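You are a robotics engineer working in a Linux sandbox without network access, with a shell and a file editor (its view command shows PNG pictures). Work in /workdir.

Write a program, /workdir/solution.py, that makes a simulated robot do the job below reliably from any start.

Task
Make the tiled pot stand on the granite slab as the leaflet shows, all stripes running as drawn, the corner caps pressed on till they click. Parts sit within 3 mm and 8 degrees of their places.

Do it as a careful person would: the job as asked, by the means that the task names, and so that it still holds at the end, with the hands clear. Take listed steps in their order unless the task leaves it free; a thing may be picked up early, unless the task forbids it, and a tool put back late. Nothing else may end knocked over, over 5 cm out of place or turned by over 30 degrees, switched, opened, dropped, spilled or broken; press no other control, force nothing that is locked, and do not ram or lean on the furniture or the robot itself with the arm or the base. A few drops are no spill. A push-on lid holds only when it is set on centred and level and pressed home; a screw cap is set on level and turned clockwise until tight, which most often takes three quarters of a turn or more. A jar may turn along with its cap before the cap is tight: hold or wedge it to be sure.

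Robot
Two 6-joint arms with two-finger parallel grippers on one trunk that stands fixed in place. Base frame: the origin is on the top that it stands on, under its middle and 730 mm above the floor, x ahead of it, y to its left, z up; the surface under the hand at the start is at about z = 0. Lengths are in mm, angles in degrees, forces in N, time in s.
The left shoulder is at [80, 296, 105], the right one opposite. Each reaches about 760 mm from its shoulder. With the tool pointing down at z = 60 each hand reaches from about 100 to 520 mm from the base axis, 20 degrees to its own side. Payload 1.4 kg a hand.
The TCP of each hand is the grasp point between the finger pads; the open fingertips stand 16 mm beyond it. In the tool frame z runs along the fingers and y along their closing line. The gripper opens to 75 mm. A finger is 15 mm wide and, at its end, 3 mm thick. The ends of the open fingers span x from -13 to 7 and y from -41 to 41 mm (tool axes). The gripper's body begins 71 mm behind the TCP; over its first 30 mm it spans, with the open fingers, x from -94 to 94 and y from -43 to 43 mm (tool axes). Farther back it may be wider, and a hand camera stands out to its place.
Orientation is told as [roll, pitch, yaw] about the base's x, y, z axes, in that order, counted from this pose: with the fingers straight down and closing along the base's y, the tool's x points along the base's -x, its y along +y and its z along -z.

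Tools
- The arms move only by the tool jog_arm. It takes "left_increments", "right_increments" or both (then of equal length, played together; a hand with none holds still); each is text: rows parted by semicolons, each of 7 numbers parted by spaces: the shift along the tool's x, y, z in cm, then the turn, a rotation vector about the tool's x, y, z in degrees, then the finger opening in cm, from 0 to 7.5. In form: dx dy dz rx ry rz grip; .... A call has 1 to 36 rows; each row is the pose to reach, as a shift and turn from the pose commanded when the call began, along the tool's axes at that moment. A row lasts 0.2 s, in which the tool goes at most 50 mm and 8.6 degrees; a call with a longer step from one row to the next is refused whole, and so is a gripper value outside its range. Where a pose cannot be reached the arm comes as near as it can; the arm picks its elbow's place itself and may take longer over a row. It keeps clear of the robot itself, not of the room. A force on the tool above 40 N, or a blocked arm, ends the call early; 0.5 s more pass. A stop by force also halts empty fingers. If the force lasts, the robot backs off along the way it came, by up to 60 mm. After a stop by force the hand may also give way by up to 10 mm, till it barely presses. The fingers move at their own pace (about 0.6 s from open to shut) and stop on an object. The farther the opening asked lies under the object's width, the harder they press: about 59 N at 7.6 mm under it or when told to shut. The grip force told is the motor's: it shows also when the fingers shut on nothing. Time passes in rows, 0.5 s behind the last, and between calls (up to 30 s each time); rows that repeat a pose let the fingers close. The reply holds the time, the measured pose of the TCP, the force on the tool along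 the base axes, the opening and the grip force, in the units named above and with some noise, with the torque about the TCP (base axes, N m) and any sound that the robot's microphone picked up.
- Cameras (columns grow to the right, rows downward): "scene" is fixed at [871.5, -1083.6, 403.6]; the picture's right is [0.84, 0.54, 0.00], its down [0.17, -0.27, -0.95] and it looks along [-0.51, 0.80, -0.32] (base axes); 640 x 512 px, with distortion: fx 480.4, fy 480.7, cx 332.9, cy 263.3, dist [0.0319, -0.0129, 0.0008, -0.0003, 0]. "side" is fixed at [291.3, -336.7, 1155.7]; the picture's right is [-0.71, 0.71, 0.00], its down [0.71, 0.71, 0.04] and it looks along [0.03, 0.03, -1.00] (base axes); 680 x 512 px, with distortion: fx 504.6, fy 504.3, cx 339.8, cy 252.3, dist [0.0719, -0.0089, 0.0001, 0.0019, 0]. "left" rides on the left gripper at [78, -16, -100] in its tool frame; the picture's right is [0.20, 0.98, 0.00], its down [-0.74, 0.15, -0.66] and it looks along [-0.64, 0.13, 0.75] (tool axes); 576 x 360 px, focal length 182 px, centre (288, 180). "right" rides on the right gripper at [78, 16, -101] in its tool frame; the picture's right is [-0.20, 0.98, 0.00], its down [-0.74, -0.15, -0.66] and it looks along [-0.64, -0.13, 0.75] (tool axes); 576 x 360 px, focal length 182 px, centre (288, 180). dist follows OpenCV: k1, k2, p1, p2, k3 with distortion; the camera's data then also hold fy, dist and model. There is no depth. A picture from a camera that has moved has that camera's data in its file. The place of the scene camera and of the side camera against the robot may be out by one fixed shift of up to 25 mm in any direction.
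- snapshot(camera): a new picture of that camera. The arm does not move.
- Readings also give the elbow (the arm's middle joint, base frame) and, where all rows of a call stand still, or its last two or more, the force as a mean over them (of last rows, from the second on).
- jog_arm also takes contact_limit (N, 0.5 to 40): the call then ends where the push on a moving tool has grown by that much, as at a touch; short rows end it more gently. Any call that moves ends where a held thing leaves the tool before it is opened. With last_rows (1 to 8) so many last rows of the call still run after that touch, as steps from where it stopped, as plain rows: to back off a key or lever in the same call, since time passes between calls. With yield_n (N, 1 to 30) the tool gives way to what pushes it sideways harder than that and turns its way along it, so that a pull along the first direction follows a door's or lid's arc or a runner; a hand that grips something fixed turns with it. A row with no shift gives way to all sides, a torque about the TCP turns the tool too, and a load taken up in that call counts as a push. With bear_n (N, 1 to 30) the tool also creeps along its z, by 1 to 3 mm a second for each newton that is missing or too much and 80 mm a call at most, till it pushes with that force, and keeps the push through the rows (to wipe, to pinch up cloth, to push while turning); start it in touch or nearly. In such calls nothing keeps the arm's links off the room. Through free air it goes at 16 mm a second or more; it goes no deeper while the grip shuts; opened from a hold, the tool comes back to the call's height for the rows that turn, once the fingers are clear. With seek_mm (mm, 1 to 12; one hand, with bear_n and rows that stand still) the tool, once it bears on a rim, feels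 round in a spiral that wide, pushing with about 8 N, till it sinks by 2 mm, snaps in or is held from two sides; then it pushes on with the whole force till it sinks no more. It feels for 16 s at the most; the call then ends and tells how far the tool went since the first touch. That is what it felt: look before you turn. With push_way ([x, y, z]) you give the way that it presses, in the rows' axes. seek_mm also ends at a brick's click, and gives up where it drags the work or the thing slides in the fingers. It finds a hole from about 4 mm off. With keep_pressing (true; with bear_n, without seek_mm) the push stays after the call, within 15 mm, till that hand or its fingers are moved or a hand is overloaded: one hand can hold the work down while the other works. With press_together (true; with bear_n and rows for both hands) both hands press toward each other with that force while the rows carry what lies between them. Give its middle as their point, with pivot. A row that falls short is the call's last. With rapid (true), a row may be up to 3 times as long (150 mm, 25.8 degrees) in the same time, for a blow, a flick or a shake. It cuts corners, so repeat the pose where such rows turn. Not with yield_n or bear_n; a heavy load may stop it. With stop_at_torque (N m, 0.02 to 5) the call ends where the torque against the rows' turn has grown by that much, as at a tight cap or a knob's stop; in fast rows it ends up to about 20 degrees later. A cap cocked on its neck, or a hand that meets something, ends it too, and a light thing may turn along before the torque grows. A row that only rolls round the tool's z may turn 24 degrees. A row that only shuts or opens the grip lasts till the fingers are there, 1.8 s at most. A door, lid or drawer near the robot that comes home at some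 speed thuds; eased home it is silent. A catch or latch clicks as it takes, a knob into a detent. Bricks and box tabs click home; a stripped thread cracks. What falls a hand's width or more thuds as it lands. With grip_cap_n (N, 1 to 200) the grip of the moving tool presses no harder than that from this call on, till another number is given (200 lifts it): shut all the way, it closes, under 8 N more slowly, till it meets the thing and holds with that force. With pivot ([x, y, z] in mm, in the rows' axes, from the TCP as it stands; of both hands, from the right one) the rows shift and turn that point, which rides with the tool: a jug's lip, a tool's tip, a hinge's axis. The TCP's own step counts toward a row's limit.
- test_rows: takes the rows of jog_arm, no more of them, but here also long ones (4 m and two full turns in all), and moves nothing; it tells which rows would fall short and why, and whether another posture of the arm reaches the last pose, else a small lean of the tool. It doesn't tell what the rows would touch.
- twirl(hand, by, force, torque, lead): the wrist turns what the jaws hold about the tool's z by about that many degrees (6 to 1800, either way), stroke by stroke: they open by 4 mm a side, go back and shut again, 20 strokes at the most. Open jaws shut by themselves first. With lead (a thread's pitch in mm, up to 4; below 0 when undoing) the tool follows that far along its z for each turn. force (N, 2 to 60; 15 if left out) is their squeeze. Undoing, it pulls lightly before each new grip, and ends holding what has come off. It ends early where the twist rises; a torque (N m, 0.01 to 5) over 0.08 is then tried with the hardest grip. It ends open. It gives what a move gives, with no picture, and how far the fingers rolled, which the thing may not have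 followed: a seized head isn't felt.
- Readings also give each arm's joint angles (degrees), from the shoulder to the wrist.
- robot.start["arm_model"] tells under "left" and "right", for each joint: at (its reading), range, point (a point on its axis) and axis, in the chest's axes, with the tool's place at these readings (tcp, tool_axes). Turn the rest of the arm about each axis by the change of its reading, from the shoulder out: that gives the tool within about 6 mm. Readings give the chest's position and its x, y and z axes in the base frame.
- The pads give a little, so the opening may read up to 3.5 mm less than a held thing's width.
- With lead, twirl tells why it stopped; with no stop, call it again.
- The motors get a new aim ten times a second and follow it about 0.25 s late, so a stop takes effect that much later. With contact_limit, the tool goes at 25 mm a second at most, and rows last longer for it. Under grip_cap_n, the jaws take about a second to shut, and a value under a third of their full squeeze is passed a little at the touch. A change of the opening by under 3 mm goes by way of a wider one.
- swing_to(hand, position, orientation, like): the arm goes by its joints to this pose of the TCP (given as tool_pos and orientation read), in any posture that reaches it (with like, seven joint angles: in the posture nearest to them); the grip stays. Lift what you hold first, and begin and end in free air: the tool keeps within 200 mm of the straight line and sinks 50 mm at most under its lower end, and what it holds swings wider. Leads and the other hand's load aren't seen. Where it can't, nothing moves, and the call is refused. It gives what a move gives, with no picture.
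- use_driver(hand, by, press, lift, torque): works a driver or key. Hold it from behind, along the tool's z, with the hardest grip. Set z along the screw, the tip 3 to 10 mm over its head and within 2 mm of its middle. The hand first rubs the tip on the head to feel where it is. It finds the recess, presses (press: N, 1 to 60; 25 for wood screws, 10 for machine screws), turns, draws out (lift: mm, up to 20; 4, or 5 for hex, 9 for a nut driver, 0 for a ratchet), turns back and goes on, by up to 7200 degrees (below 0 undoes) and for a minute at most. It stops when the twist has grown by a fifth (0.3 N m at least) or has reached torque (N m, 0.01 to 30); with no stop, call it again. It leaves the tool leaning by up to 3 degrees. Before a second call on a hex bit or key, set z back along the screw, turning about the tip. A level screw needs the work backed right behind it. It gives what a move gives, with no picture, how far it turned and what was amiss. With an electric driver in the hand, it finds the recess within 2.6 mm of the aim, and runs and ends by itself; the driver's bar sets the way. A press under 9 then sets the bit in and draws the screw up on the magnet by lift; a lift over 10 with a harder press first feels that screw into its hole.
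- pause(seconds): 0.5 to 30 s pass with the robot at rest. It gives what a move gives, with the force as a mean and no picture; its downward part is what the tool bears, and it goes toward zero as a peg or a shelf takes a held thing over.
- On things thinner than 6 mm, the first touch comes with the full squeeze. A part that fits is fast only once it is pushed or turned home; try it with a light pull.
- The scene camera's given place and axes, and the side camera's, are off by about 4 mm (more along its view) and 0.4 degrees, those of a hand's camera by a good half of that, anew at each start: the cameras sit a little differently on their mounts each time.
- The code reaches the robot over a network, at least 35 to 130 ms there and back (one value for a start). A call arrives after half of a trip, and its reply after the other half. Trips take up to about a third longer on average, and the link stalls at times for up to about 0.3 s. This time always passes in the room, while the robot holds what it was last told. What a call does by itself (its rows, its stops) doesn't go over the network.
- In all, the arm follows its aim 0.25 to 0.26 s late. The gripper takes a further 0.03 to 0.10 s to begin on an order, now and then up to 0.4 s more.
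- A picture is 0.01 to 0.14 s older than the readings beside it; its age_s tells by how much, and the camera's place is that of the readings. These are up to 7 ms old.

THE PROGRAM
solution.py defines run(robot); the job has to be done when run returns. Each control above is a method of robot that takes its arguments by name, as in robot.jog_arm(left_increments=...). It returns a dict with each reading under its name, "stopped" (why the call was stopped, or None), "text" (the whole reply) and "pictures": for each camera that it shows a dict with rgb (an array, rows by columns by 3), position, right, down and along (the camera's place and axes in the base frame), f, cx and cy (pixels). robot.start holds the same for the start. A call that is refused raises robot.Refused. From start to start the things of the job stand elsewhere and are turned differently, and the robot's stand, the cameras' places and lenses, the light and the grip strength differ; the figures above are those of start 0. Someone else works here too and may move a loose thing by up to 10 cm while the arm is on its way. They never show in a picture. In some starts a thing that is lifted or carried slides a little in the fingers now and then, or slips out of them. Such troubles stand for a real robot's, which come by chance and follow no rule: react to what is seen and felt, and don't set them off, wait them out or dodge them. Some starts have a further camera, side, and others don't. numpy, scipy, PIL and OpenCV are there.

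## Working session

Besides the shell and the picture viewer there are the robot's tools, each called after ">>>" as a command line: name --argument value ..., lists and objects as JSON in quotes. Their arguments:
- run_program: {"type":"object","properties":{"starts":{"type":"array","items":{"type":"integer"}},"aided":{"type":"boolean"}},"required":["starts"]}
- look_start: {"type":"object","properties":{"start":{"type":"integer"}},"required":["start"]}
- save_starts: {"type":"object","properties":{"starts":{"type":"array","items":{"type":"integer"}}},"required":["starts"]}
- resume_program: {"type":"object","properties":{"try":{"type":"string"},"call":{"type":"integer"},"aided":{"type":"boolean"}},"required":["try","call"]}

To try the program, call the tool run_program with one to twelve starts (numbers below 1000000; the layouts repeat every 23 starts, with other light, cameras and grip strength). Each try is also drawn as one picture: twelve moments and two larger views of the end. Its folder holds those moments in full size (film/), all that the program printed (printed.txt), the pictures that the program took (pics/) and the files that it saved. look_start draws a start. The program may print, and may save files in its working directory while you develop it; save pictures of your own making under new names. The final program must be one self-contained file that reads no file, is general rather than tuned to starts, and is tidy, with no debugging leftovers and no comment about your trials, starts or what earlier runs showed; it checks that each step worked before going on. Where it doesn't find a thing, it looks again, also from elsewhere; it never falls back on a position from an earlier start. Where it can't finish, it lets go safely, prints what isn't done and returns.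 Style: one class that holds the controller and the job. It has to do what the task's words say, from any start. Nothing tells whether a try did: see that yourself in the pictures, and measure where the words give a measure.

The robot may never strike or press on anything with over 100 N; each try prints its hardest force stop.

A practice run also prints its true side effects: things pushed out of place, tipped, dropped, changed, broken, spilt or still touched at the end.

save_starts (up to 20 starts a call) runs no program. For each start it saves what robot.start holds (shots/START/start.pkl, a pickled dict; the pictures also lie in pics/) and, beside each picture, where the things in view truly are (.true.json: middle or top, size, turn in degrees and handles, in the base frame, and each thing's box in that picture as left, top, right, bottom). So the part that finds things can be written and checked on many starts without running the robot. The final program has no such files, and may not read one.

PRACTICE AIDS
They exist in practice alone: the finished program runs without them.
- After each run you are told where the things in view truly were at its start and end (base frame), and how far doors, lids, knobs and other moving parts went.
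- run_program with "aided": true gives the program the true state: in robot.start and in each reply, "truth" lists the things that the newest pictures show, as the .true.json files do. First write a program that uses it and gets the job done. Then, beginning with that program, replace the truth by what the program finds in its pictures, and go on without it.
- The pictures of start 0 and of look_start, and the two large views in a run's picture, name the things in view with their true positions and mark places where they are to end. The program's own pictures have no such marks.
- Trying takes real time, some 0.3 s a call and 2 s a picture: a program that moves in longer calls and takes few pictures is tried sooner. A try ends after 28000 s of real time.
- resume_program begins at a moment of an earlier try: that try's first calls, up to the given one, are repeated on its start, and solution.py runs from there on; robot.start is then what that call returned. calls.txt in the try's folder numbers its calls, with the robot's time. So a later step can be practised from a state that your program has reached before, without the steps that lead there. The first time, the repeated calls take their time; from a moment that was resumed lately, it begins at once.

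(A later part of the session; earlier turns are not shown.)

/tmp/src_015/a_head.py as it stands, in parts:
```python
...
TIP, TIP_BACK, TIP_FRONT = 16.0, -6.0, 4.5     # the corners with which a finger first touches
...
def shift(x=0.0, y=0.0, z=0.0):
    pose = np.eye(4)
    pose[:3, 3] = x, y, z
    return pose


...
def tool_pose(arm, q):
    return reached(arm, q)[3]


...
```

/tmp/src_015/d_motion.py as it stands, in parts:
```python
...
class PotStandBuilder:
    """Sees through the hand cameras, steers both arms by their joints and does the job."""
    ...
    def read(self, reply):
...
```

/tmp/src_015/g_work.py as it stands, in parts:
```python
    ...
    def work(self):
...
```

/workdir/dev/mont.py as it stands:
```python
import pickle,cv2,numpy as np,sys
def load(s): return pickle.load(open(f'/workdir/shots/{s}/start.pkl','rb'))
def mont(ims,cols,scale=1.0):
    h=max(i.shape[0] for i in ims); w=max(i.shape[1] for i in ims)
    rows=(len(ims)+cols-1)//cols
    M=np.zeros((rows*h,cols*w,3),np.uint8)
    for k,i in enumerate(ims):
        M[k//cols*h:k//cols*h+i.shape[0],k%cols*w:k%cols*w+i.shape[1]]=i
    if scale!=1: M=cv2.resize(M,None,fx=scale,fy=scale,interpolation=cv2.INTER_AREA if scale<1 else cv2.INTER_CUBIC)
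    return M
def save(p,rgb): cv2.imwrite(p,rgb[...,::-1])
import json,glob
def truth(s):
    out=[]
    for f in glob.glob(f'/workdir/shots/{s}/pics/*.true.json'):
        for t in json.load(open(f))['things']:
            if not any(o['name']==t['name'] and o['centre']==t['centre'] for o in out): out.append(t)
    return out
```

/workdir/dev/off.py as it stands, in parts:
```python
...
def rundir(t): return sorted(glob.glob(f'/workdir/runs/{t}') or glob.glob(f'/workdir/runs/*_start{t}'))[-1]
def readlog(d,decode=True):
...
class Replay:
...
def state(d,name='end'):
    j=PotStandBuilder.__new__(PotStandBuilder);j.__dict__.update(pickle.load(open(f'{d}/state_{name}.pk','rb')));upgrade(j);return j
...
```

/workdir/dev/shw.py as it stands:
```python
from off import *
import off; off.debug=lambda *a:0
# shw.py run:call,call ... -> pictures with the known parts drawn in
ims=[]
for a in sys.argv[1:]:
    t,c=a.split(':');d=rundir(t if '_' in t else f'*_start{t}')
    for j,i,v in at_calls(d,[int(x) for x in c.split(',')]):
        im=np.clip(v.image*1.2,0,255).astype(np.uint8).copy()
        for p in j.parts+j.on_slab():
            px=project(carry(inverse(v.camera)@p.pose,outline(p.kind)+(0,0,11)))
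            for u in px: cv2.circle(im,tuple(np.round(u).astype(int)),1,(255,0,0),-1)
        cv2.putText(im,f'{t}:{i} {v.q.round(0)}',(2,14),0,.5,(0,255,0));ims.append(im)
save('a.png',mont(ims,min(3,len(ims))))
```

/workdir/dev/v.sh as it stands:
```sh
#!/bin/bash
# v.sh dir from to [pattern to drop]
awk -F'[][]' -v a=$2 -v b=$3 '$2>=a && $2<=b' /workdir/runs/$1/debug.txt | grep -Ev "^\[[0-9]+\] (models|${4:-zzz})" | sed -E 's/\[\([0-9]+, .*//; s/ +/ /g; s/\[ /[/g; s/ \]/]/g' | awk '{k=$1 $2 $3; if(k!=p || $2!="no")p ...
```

View /workdir/dev/a.png

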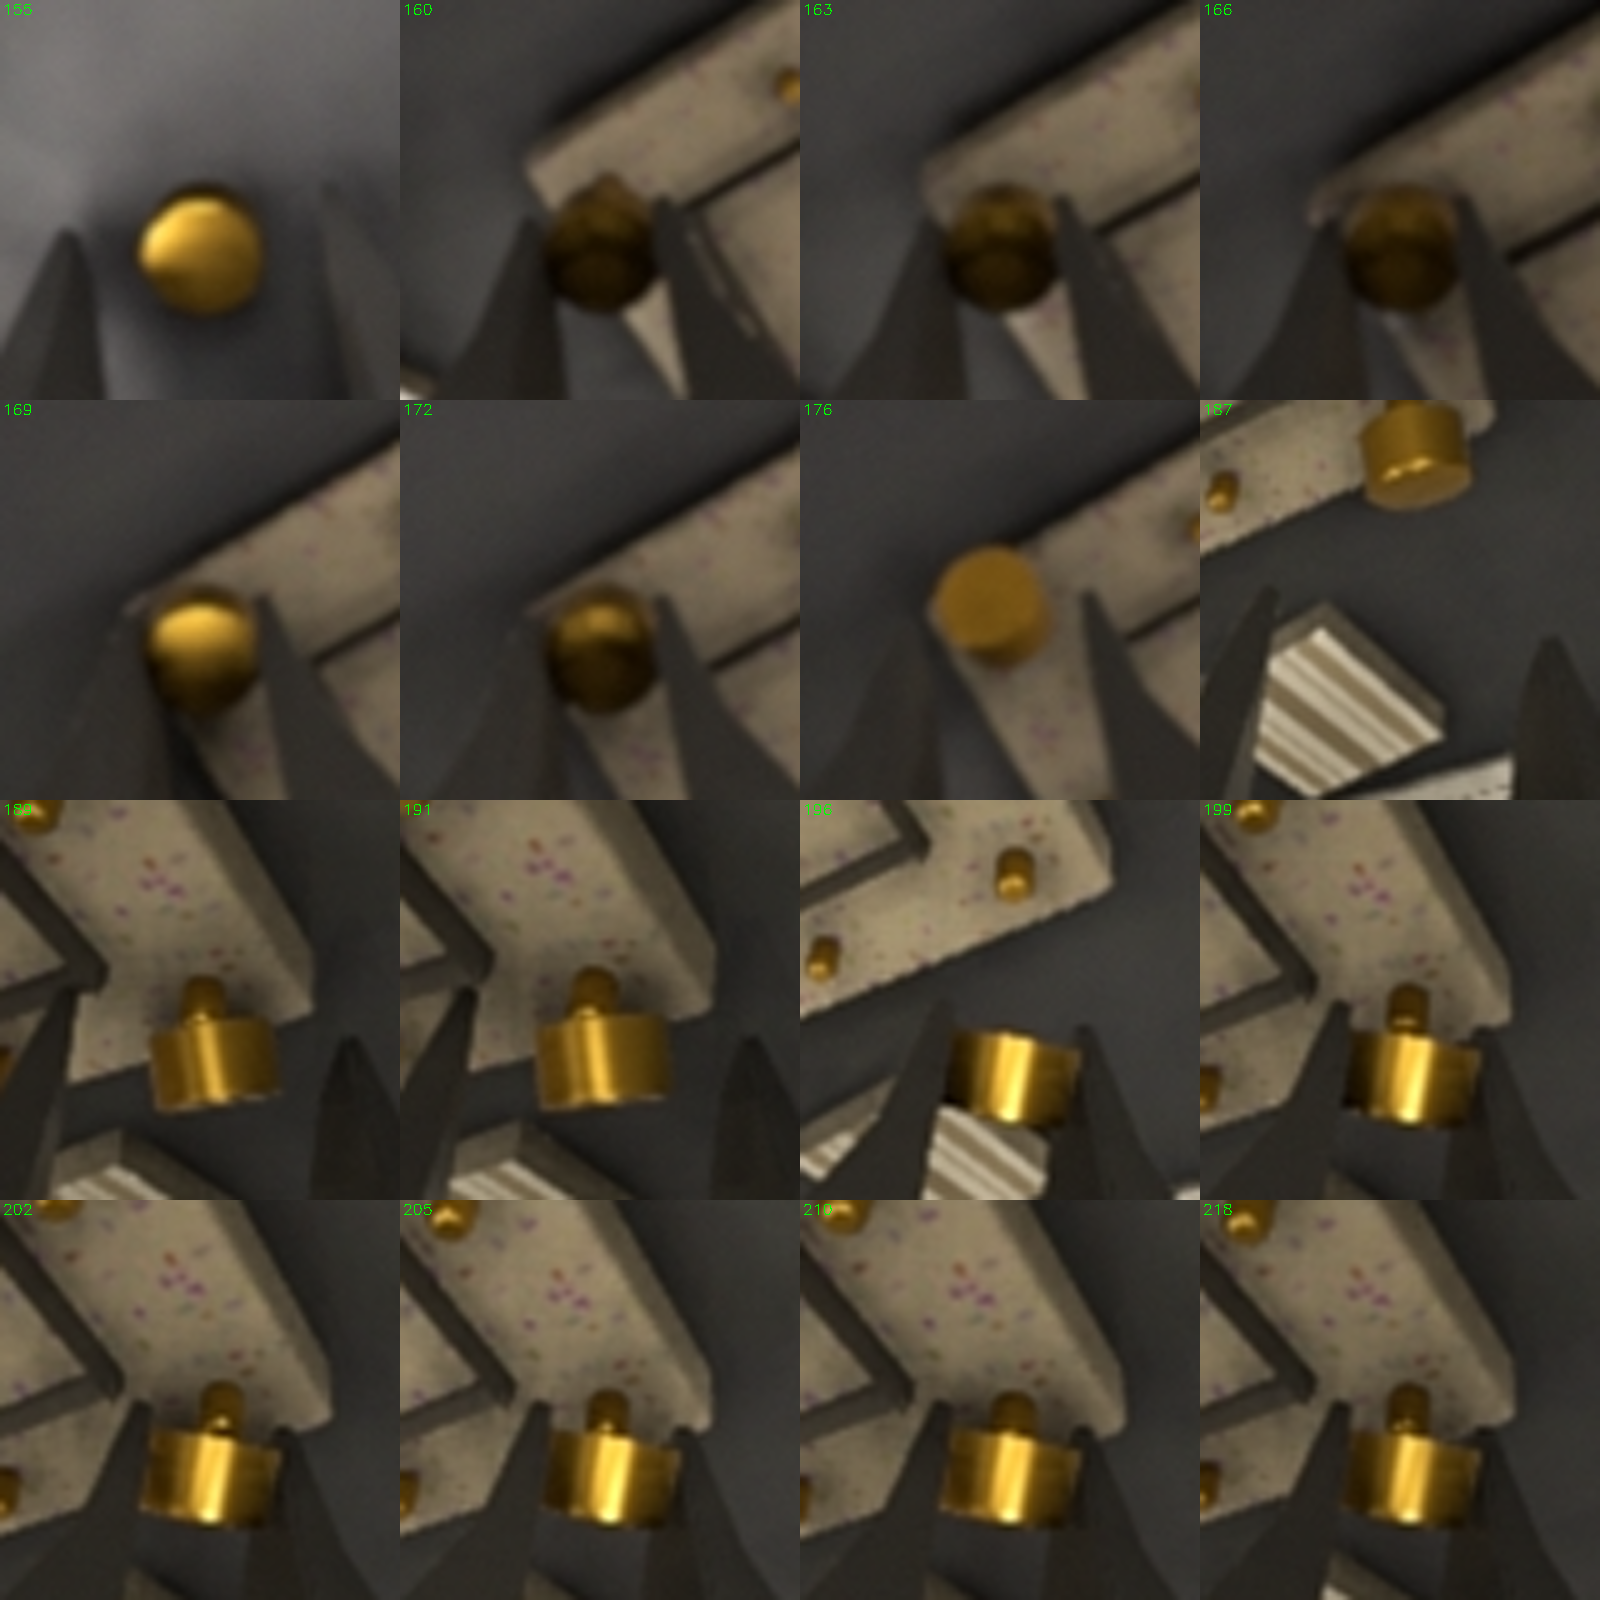

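```bash
cd /workdir/dev; ./v.sh 015_start74 292 345 'descend|opened'; python3 shw.py 015_start74:295,301,304,307,311,317,319,324,326,332,334,338
```

```text
[292] part strip [2.71 -2.73 -1.43 -0.47 -0.83 0.06] z -2.81 0.97 1.00
[295] part strip [-0.45 1.28 0.9 0.3 0.28 0.14] z -1.93 0.74 0.99
[295] pick miss [1.38 0.29 -0.75] [1.8 -1.1 4.2]
[296] closed 16.70
[301] held [0.97 -0.02 -1.68 -0.11 0.28 -0.43] 1.00 [1.35 0.15 -2.45 -0.19 0.56 -0.23] 1.00 0.84
[301] slab [0.69 1.64 0.88 -0.05 -0.1 0.28] 358 0.93 
[301] MISS strip 0 [-4.1 -3.55 26.74 0.46 1.41 -0.44] [1.2 -0.5 -1.3]
[303] held [0.95 -0.05 -1.64 -0.11 0.26 -0.42] 1.00 [1.31 0.13 -2.4 -0.18 0.52 -0.24] 1.00 0.86
[303] slab [-0.42 -0.11 -1.26 -0.01 0.1 -0.12] 340 0.92 
[303] MISS strip 1 [1.3 -0.7 12.36 -0.04 0.44 0.02] [-0.7 -0.4 1.3]
[305] held [0.97 -0.08 -1.69 -0.08 0.29 -0.36] 1.00 [1.38 0.08 -2.44 -0.1 0.61 -0.17] 1.00 0.85
[305] slab [0.12 0.12 -0.6 0.01 -0.06 0.] 322 0.90 
[305] MISS strip 2 [1.3 0.13 5.4 -0.05 0.17 -0.12] [-1.4 -2. 10.4]
[307] held [0.95 -0.07 -1.66 -0.09 0.28 -0.36] 1.00 [1.39 0.09 -2.44 -0.12 0.63 -0.16] 1.00 0.81
[307] slab [-0.15 -0.03 -0.04 0.01 0.01 0.03] 323 0.89 
[307] MISS strip 3 [1.05 0.07 5.42 -0.19 -0.02 -0.13] [-1.8 -2.4 9.3]
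[309] held [-0. 0. 0. -0. 0. 0.] 0.00 [-0. 0. 0. -0. 0. 0.] 0.00 0.74
[309] slab [0.03 -0.26 0.14 0. 0.02 -0.05] 336 0.90 
[309] MISS strip 4 [3.05 -0.62 3.07 -0.48 -0.61 -0.09] [-0.6 -0.8 5.]
[310] stopped right None []
[311] held [-0. -0. 0. 0. 0. -0.] 0.00 [-0. -0. 0. 0. 0. -0.] 0.00 0.71
[311] slab [-0.49 -0.01 -0.25 -0.05 0.04 0.18] 318 0.84 
[311] MISS strip 5 [3.43 -0.71 2.81 -0.59 -2.15 0.07] [-4.5 -1.6 5.2]
[315] held [-0.36 0.14 -1.3 -0.22 0.28 -0.86] 0.94 [1.15 0.16 -2.6 -0.03 1.81 -0.04] 1.00 0.72
[315] slab [0.64 0.11 0.09 0.01 -0.06 -0.12] 346 0.90 
[315] MISS strip 6 [-4.36 1.32 9.38 -0.4 0.46 0.68] [-2.1 -1.3 10.9]
[316] stopped right None []
[317] held [0.29 1.33 0.14 0.09 -0.61 0.07] 0.32 [-0. -0. 0. 0. -0. 0.] 0.00 0.00
[317] slab [-0.84 -0.63 -0.78 -0.17 0.31 -0.13] 324 0.81 
[317] slab sought None
[317] MISS strip 7 [-2.11 2.71 7.59 -0.48 -5.69 0.19] [-2.8 -0.4 5.3]
[324] held [-6.98 0.96 0.92 -0.17 0.78 -0.52] 0.27 [-1.1 0.19 -2.27 -0.44 6.15 -0.49] 0.92 0.67
[324] slab [1.51 -0.23 0.37 0.1 0.02 0.02] 398 0.91 
[324] MISS strip 0 [-2.65 -2.51 39.38 0.11 6.53 0.91] [1.4 -0.2 0.3]
[326] held [0.02 -0.03 0.01 -0.05 0.03 0.02] 0.92 [0.01 -0.04 0.01 -0.12 0.03 0.06] 0.92 0.71
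[326] slab [0.04 -0.34 -0.5 -0.1 0. 0.15] 350 0.78 
[326] slab sought None
[326] MISS strip 1 [-1. 0.47 12.26 0.07 0.27 -0.1] [0.5 0.8 0.]
[328] held [-0.01 -0.06 0.03 -0.03 0.02 0.02] 0.94 [-0. -0.07 0.03 -0.06 0.03 0.06] 0.94 0.70
[328] slab [-0.03 -0.05 -0.4 0.05 0. -0.17] 326 0.76 
[328] slab sought None
[328] MISS strip 2 [0.98 0.93 5.37 -0.09 -0.93 0.56] [0.9 1.7 5.3]
[330] held [-0.05 0. -0.03 -0.08 -0.01 -0.07] 0.92 [-0.09 0. -0.01 -0.19 -0.05 -0.04] 0.92 0.65
[330] slab [-0.1 -0.04 -0.26 0. -0.01 0.08] 328 0.76 
[330] slab sought None
[330] MISS strip 3 [0.12 0.73 5.95 0.12 -0.78 0.31] [0.7 2.5 5.6]
[332] held [-0. -0.02 -0.06 -0.09 0.05 -0.04] 0.94 [0.02 -0.02 -0.1 -0.18 0.06 0.03] 0.94 0.68
[332] slab [-0. -0.24 0.3 0.03 0.01 -0.08] 327 0.76 
[332] slab sought None
[332] MISS strip 4 [-0. 0.93 5.55 0.16 -0.89 0.54] [0.1 1.6 6.3]
[333] stopped right None []
[334] held [-0.04 0.02 -0.2 0.1 0.02 0.13] 0.92 [0.25 -0. -0.45 0.27 0.24 0.22] 0.94 0.62
[334] slab [-0.28 -1.56 -0.79 -0.01 0.08 -0.17] 326 0.76 
[334] slab sought None
[334] MISS strip 5 [0.06 1.05 5.17 0.17 -1.64 0.55] [-4.1 -1.6 6.9]
[338] held [-0.08 0.12 -0.08 0.06 0. 0.06] 0.95 [0.12 0.11 -0.24 0.15 0.15 0.13] 0.94 0.65
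[338] slab [0.14 0.57 0.55 0.01 -0.07 0.06] 330 0.75 
[338] slab sought None
[338] MISS strip 6 [0.89 -0.31 6.89 0.03 -1.81 0.05] [0.5 1.7 7.3]
[339] stopped right None []
[340] held [-0. 0.03 -0.07 0.02 -0. 0.2] 0.97 [0.12 0.03 -0.21 0. 0.07 0.28] 0.97 0.50
[340] slab [-0.6 -0.84 -0.09 0. 0.13 0.03] 316 0.73 
[340] slab sought None
[340] MISS strip 7 [1.17 1.16 5.25 3.36 -3.15 0.9] [-0.3 1.1 7.5]
[343] Traceback (most recent call last):
[343] spot [180. -450.]
```

View /workdir/dev/a.png

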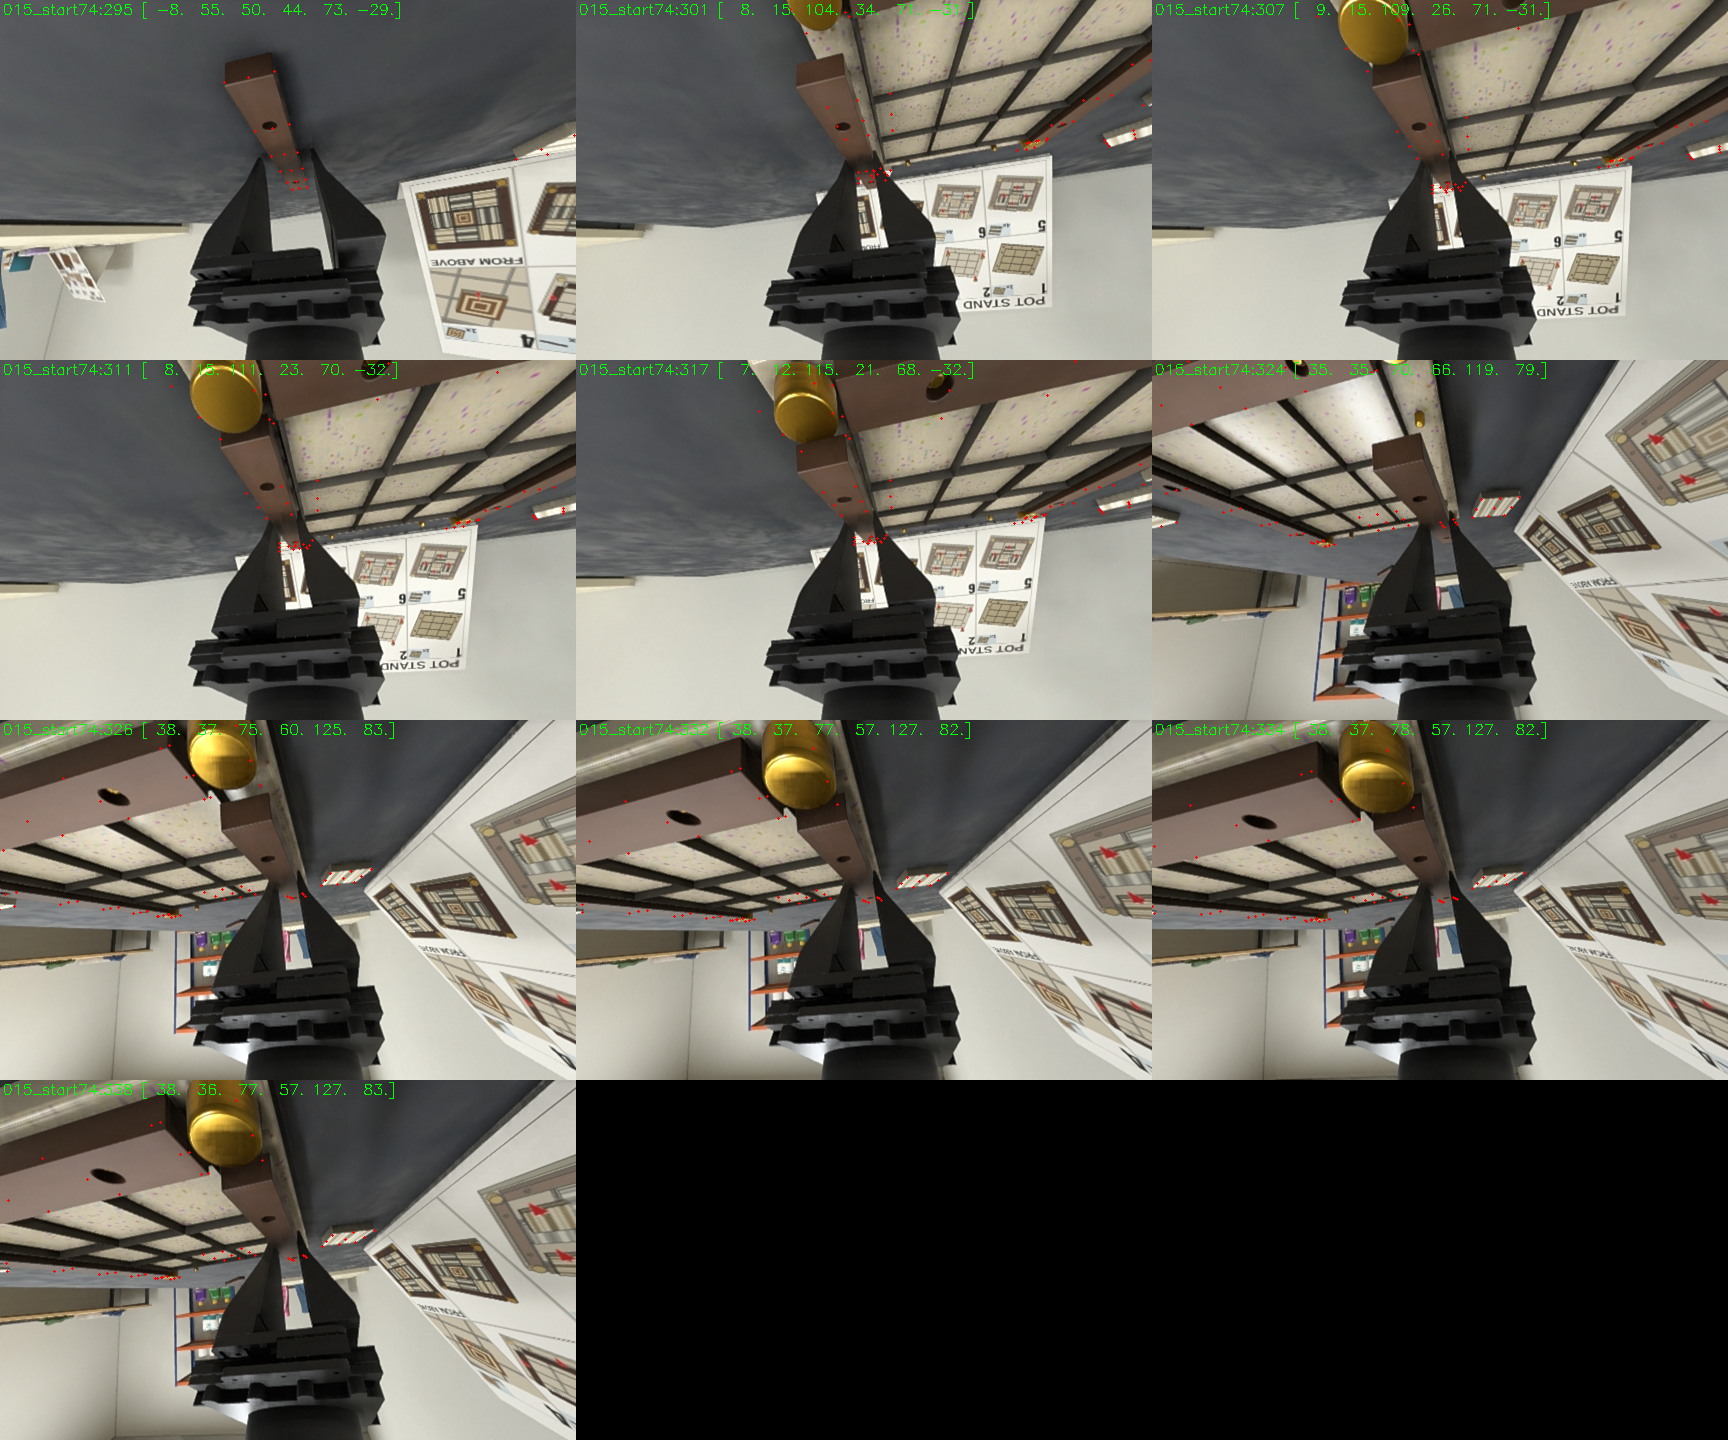

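```bash
cd /workdir/dev; python3 shw.py 015_start69:196,239,246,263,269,277,283,299,310 015_start74:221,227,240,250,261,286
```

```text
(no output)
```

View /workdir/dev/a.png

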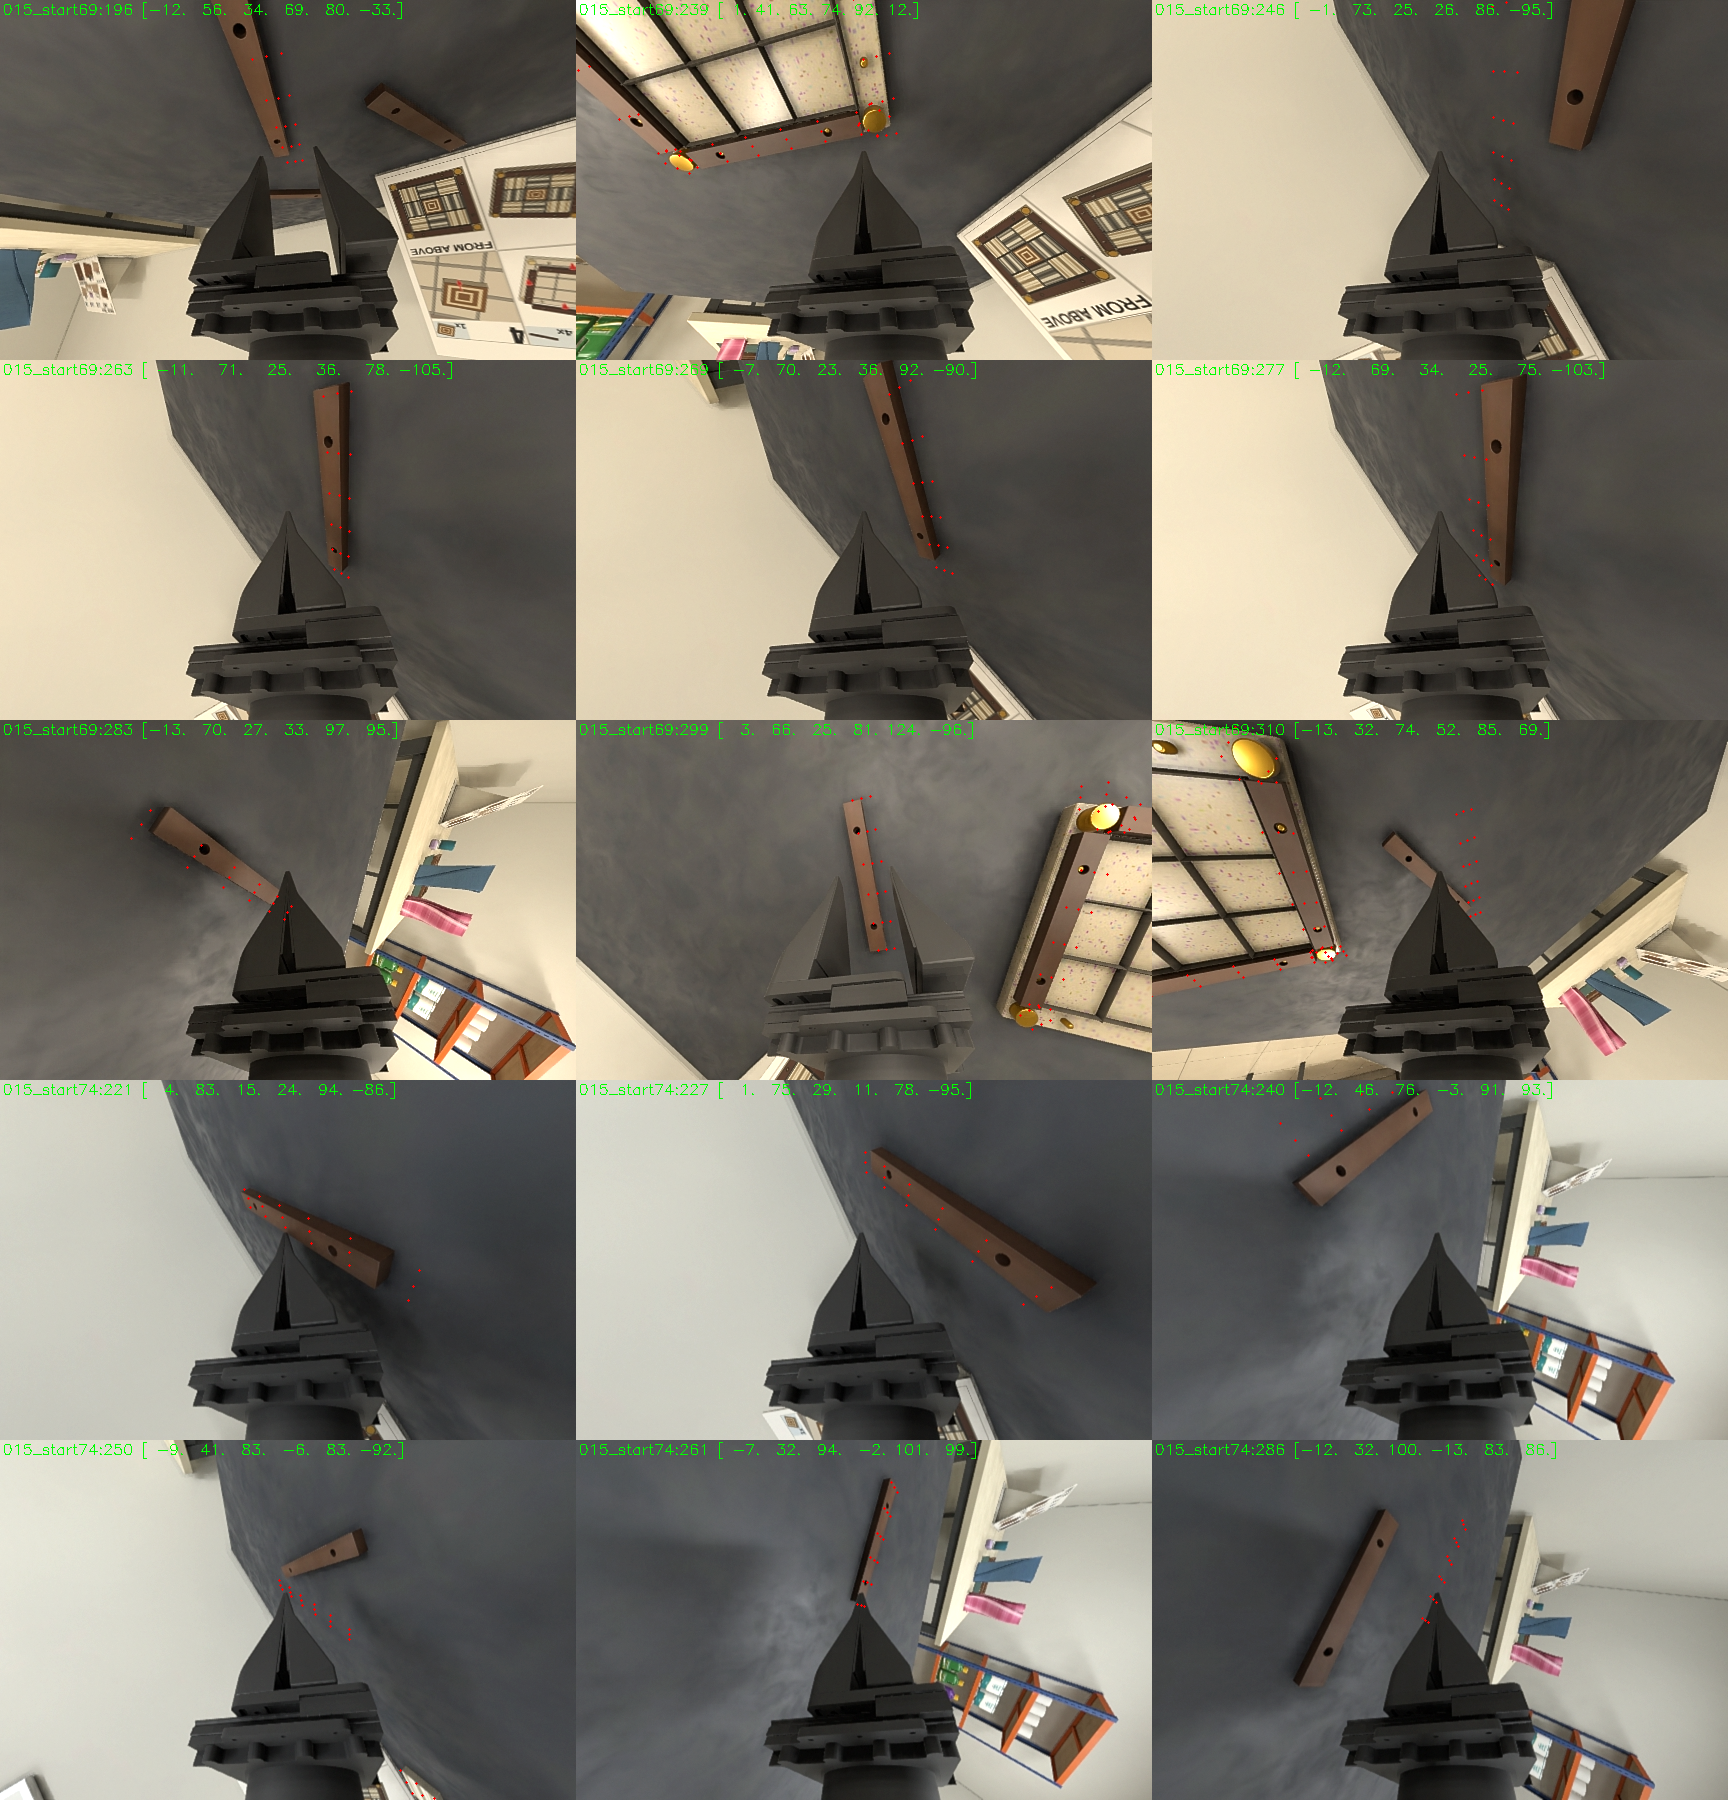

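```bash
cd /workdir/dev; ./v.sh 015_start74 250 286 'zzz'; python3 - <<'E'
from off import *
import off; off.debug=lambda *a:0
d=rundir('015_start74');L=readlog(d,False);j=state(d,250);arm=j.arms[1]
for i in list(range(251,261))+list(range(268,286)):
    n,k,r=L[i]
    if n=='snapshot': print(i,n);continue
    j.read(r);T=tool_pose(arm,arm.q)@shift(z=TIP)
    print(i,n,T[:3,3],arm.q,arm.force,r['clock'],r['stopped'])
print(arm.model)
E
python3 shw.py 015_start74:254,261,270,277,280,286
```

```text
[250] part strip [17.1 3.19 0.27 0.22 -0.01 9.63] z -1.06 0.09 0.32
[250] shove strip right [764.94 -422.89] [-132.35 66.23 0.] 53.00 [17.36 -20.68 4.74]
[254] part strip [4.13 -4.67 0.23 -0.22 0.13 -0.18] z -0.04 1.00 1.00
[256] descend [-0.12 -1.57 1.33 -1.97 -0.49 -0.29] [0.33 0.7 0.36 0.6 0.71 0.47] [3.1 -1.6 1.2]
[258] pressed [2.3 -0.4 0.5] [12.12 -88.01 -112.05] [-127.8 64.08 -2.85] [-132.35 66.23 0.]
[261] part strip [1.49 -3.3 0.24 0.27 -0.21 -8.1] z 0.21 0.05 0.00
[261] shove strip right [765.62 -417.83] [-132.8 65.32 0.] 53.00 [17.36 -20.68 4.74]
[264] part strip [-0. 0. -0.17 0.01 0.18 0.] z 0.00 0.00 0.00
[267] search strip right 27.66 11
[267] shove strip right [766.75 -419.08] [-132.44 66.07 0.] 53.00 [17.36 -20.68 4.74]
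[270] part strip [5.47 0.19 0.28 0.28 0.12 0.1] z -1.15 1.00 1.00
[272] descend [-0.06 -1.06 0.59 -3.19 -0.79 -0.04] [0.33 0.7 0.36 0.6 0.71 0.47] [3.9 -0.6 2.4]
[274] pressed [2.6 -0.7 -0.4] [-82.54 71.7 -92.11] [-127.74 64.18 -1.83] [-132.44 66.07 0.]
[277] part strip [-0. 0. 1.15 -0.15 -0.1 0.] z 0.00 0.00 0.00
[277] shove strip right [762.47 -411.12] [-134.28 62.24 0.] 58.00 [17.36 -20.68 4.87]
[280] part strip [-1.15 -3.5 -0.23 0.03 0.25 0.07] z -0.74 1.00 1.00
[282] descend [-0.13 -0.35 0.37 -0.16 -0.37 -0.18] [0.33 0.7 0.36 0.6 0.71 0.47] [-0.4 0. 0.1]
[283] pressed [1.9 -1.2 1.1] [49.6 -69.74 -113.43] [-128.53 60.57 0.96] [-134.28 62.24 0.]
[286] part strip [-3.15 1.42 1.31 0.16 0.03 0.11] z 0.56 0.44 0.68
251 jog_arm [ 432.14 -331.76   92.63] [-11.46  20.21  84.    73.95  89.7   96.25] [-1.3 -0.4  0.8] 556.2 None
252 jog_arm [ 794.91 -430.84   66.26] [-11.45  71.35  26.2   23.81  96.14  96.77] [-4.5  0.8  0.7] 559.2 None
253 pause [ 789.18 -429.8    47.46] [-11.47  71.59  27.81  24.59  96.11  96.75] [-3.1  1.5 -0.5] 560.9 None
254 snapshot
255 jog_arm [ 801.01 -439.28    3.02] [-11.75  77.04  28.76  15.95  97.13  96.85] [ 2.3 -1.1  1.7] 564.3 None
256 pause [ 800.98 -439.17    3.02] [-11.74  77.19  28.36  16.29  97.12  96.87] [ 3.1 -1.6  1.2] 565.9 None
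257 jog_arm [ 667.11 -373.86    2.38] [ -7.27  39.61 101.32 -17.51 100.67  99.58] [ 2.2 -1.4  0.4] 570.2 None
258 pause [ 667.03 -373.74    2.08] [ -7.29  39.63 101.37 -17.59 100.56  99.51] [ 2.3 -0.4  0.5] 571.8 None
259 jog_arm [ 666.85 -374.     39.97] [ -7.29  35.12  98.2   -9.17 100.64  99.53] [-0.9 -0.1 -1.1] 574.2 None
260 jog_arm [ 666.93 -374.34   72.12] [ -7.35  32.17  94.3   -1.72 100.55  99.53] [-0.3  0.3 -0.2] 576.7 None
268 jog_arm [ 789.65 -433.     46.65] [ -10.72   72.05   26.96   26.01   73.08 -100.69] [-3.9  1.   0.3] 600.6 None
269 pause [ 791.5  -433.3    51.77] [ -10.69   72.41   25.6    26.35   73.18 -100.59] [-2.6  0.4 -1.3] 602.2 None
270 snapshot
271 jog_arm [ 803.75 -432.11    6.82] [ -10.07   76.45   29.51   16.22   74.58 -100.9 ] [ 1.8 -2.   2.4] 605.7 None
272 pause [ 803.65 -432.11    6.73] [ -10.08   76.38   29.68   16.12   74.57 -100.9 ] [ 3.9 -0.6  2.4] 607.3 None
273 jog_arm [ 668.84 -364.78    1.96] [ -5.01  39.78 101.18 -17.55  78.12 -97.49] [ 1.5 -1.   0.3] 611.5 None
274 pause [ 668.3  -364.65    1.95] [ -5.03  39.68 101.25 -17.41  78.03 -97.58] [ 2.6 -0.7 -0.4] 613.2 None
275 jog_arm [ 668.1  -364.7    40.34] [ -5.03  35.1   98.19  -9.16  78.06 -97.63] [-0.4 -0.1 -0.4] 615.6 None
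276 jog_arm [ 668.98 -365.38   72.58] [ -5.09  32.32  93.98  -1.55  78.07 -97.56] [ 0.6 -0.2 -0.5] 618.0 None
277 snapshot
278 jog_arm [ 787.11 -416.9    47.98] [-14.55  68.46  38.26  12.06  79.87  85.05] [ 2.  -1.  -0.1] 628.0 None
279 pause [ 786.97 -416.99   47.67] [-14.56  68.53  38.12  12.25  79.87  85.03] [ 1.3 -0.4 -0.3] 629.6 None
280 snapshot
281 jog_arm [ 788.83 -426.1     3.56] [-15.16  72.09  41.43   4.94  80.15  85.15] [-0.9  0.6  0.1] 633.1 None
282 pause [ 788.8  -425.9     3.25] [-15.14  72.15  41.29   5.11  80.17  85.15] [-0.4  0.   0.1] 634.7 None
283 jog_arm [ 659.12 -365.67    5.48] [-12.2   39.95 105.97 -28.67  82.65  86.34] [ 1.9 -1.2  1.1] 638.9 None
284 jog_arm [ 659.22 -365.32   41.76] [-12.18  35.02 103.74 -21.01  82.56  86.33] [-0.2 -0.5 -1.8] 641.4 None
285 jog_arm [ 659.34 -366.37   73.32] [-12.3   31.54 100.21 -13.07  82.47  86.25] [-0.1  0.8 -0.9] 643.6 None
[-0.67  0.02 -0.22  3.09  0.81 -1.11  0.    0.43  0.45  0.5  -0.39  0.   10.65  3.   -4.18 -0.13 -1.19 -0.03  0.41  0.12  0.65  0.12 -0.02 -0.04]
```

View /workdir/dev/a.png

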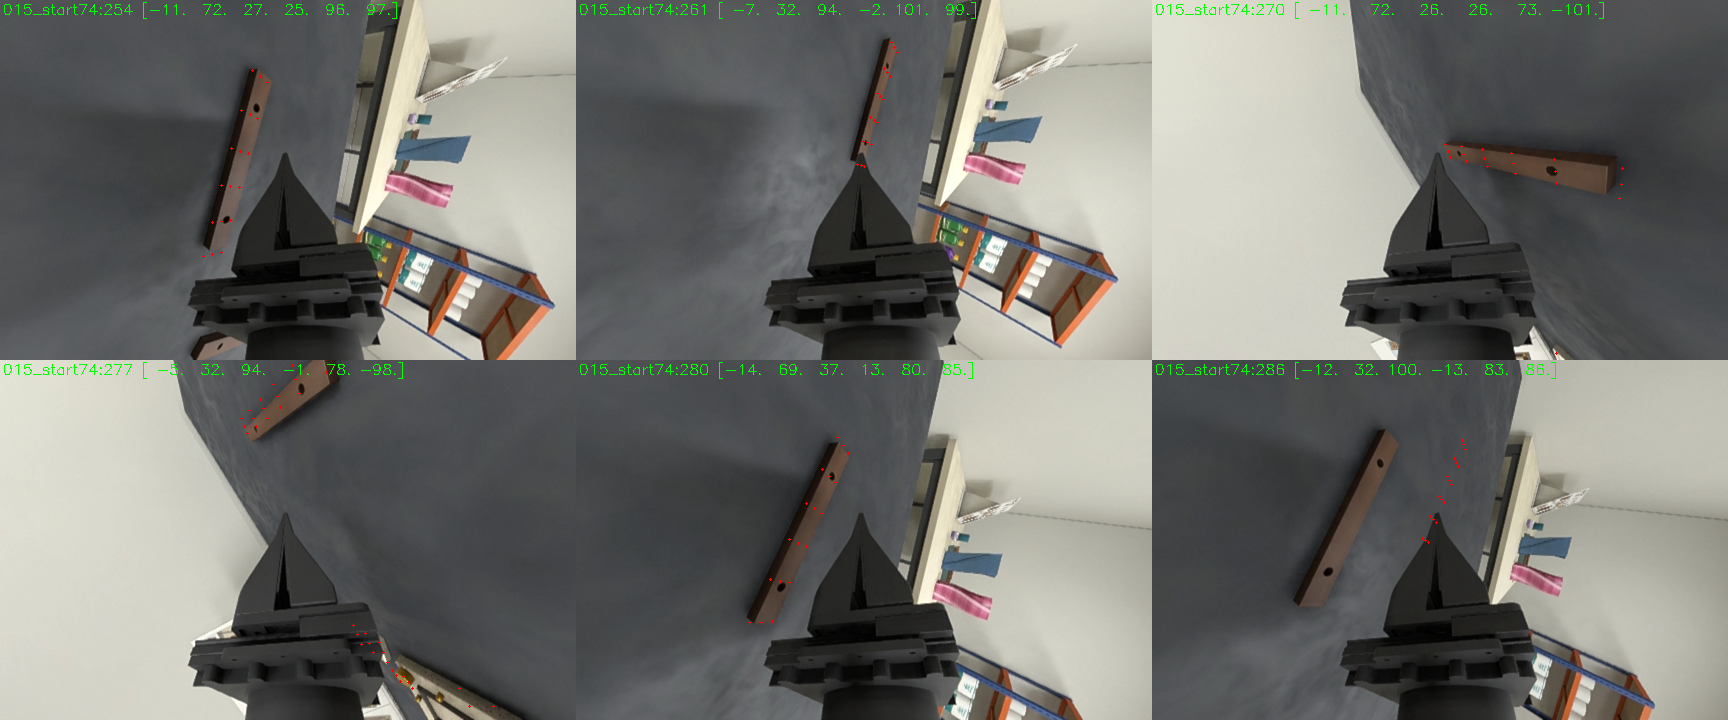

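```bash
cd /workdir/dev; python3 shw.py 015_start76:195,198,204,244,254,281 015_start78:110,114,116,118,146,151
```

```text
(no output)
```

View /workdir/dev/a.png

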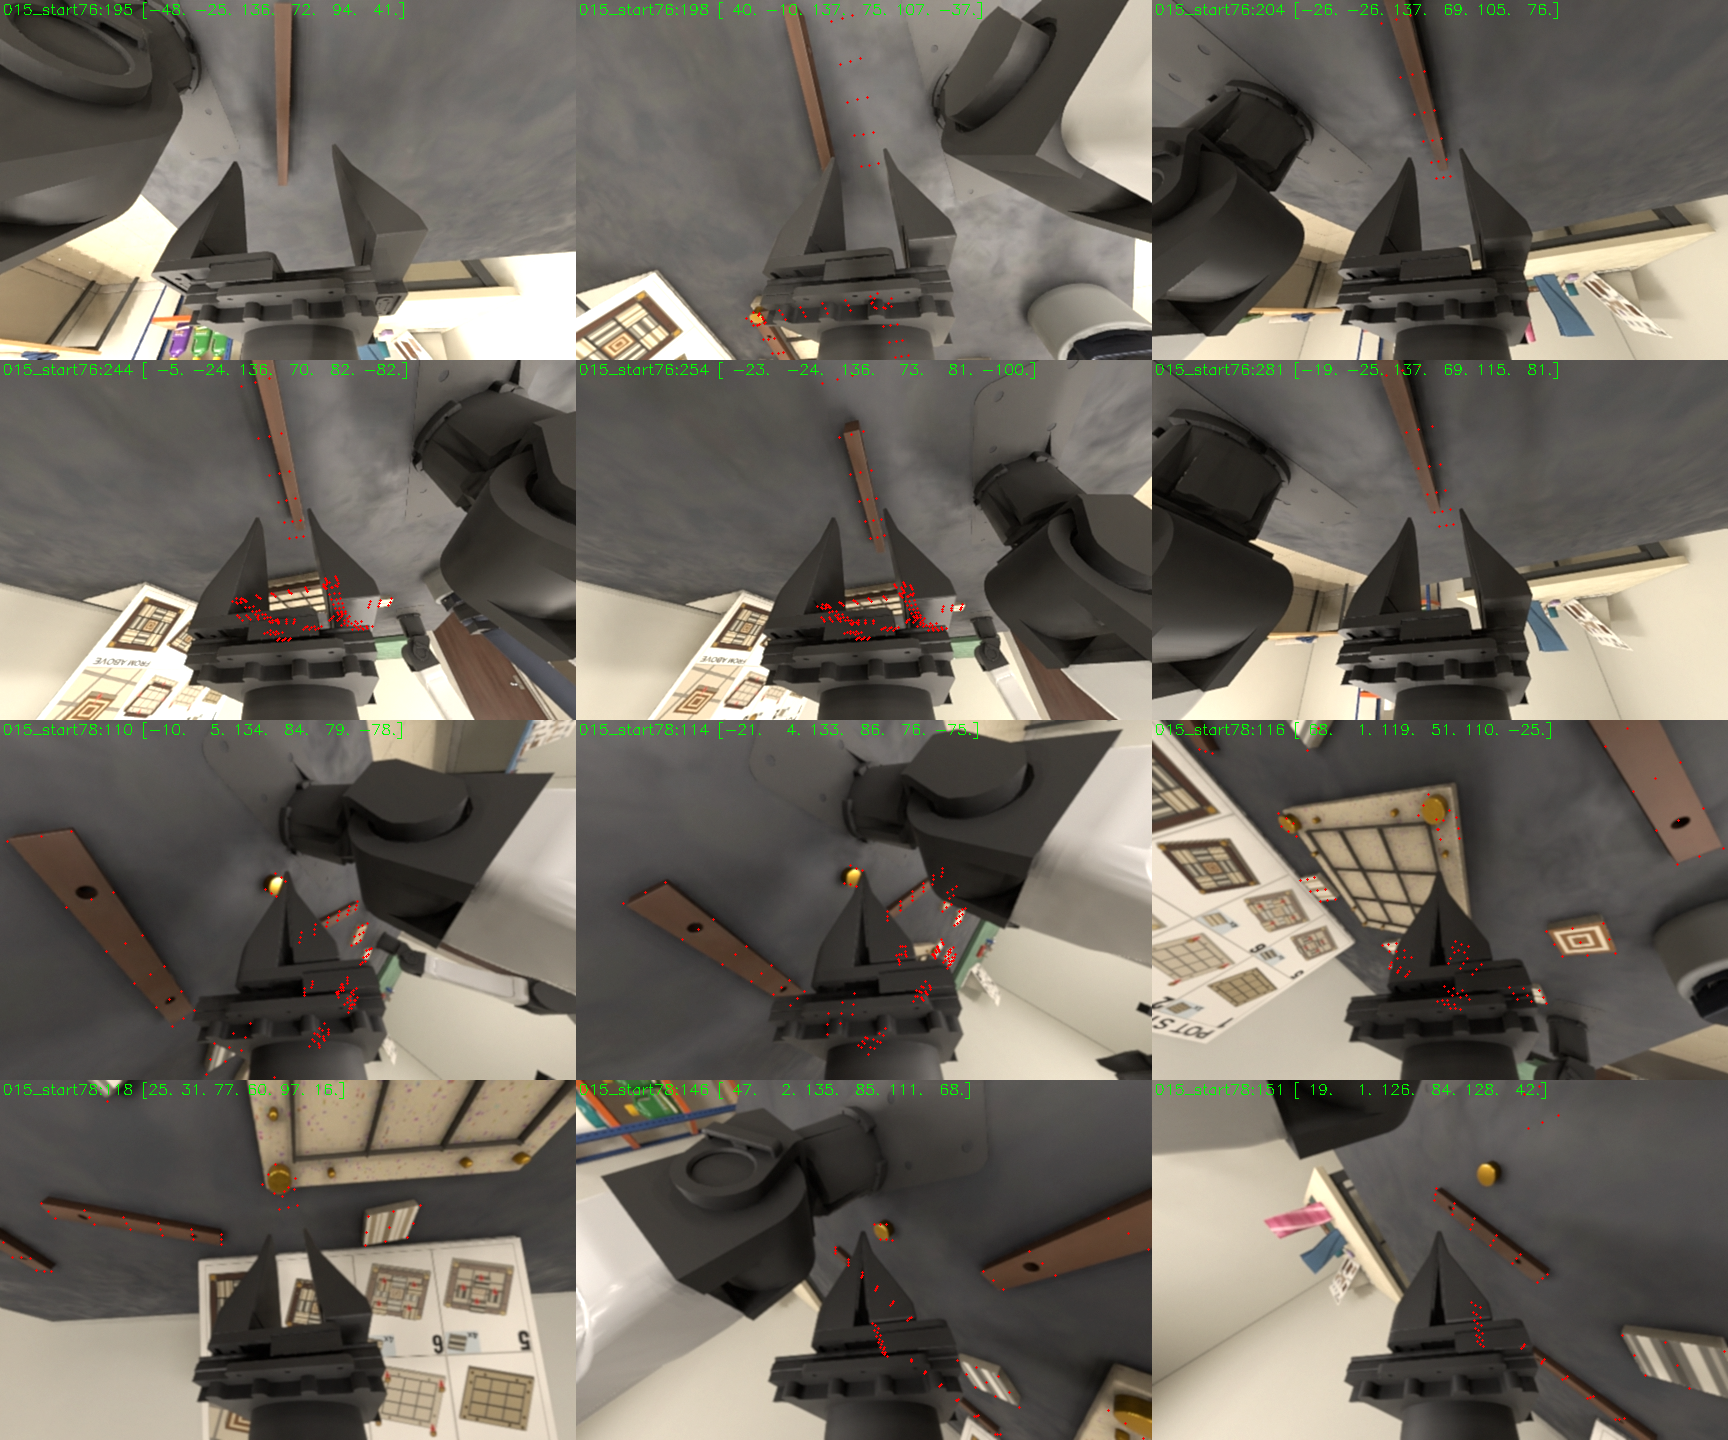

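```bash
cd /workdir/dev; mkdir -p rep; cat > t63.py <<'E'
from off import *
import off, copy, sys
off.debug=lambda *a:0
off.keep=lambda *a:0
def pack(v):
    w=copy.copy(v); w.image=cv2.imencode('.png',np.uint8(v.image))[1]; w.clear=cv2.imencode('.png',np.uint8(v.clear))[1]
    w.arm=copy.copy(v.arm); w.arm.sights=[]; w.held=copy.deepcopy(v.held); return w
for s in sys.argv[1:]:
    d=rundir('015_start'+s);R=Replay(d);j=PotStandBuilder(R);out=[]
    sp,ss,sh,jd=j.sight_part,j.sight_slab,j.sight_held,j.judge
    def lite(): return Record(slab=j.slab.copy(),leaflet=j.leaflet,parts=copy.deepcopy(j.parts),placed=copy.deepcopy(j.placed))
    def sight_part(view,part,slack):
        rec=Record(what='part',call=view.call,view=pack(view),part=copy.deepcopy(part),slack=slack,job=lite())
        rec.ok=sp(view,part,slack);rec.after=part.pose.copy();out.append(rec);return rec.ok
    def sight_held(view):
        rec=Record(what='held',call=view.call,view=pack(view),force=view.arm.force.copy(),job=lite());rec.pose=sh(view);out.append(rec);return rec.pose
    def sight_slab(view,guess,slack):
        r=ss(view,guess,slack)
        if out and out[-1].what=='held' and out[-1].call==view.call: out[-1].slab=r
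        return r
    def judge(view,slab,kind,place,inserted=False):
        r=jd(view,slab,kind,place,inserted)
        out.append(Record(what='judge',call=view.call,view=pack(view),slab=slab,kind=kind,place=place,inserted=inserted,seated=r.seated,job=lite()));return r
    j.sight_part,j.sight_slab,j.sight_held,j.judge=sight_part,sight_slab,sight_held,judge
    try: j.work()
    except End: pass
    pickle.dump(out,open(f'rep/015_{s}.pk','wb'));print(s,R.i,len(R.L),len(out),flush=True)
E
(python3 t63.py 69 70 71 72 73 74 > rep/a.txt 2>&1 &); python3 t63.py 76 77 78 80 81 85 > rep/b.txt 2>&1; cat rep/*.txt
```

```text
Still running in the background as job /tmp/bash_jobs.1000/b635372576d3 (pid 8077).
```

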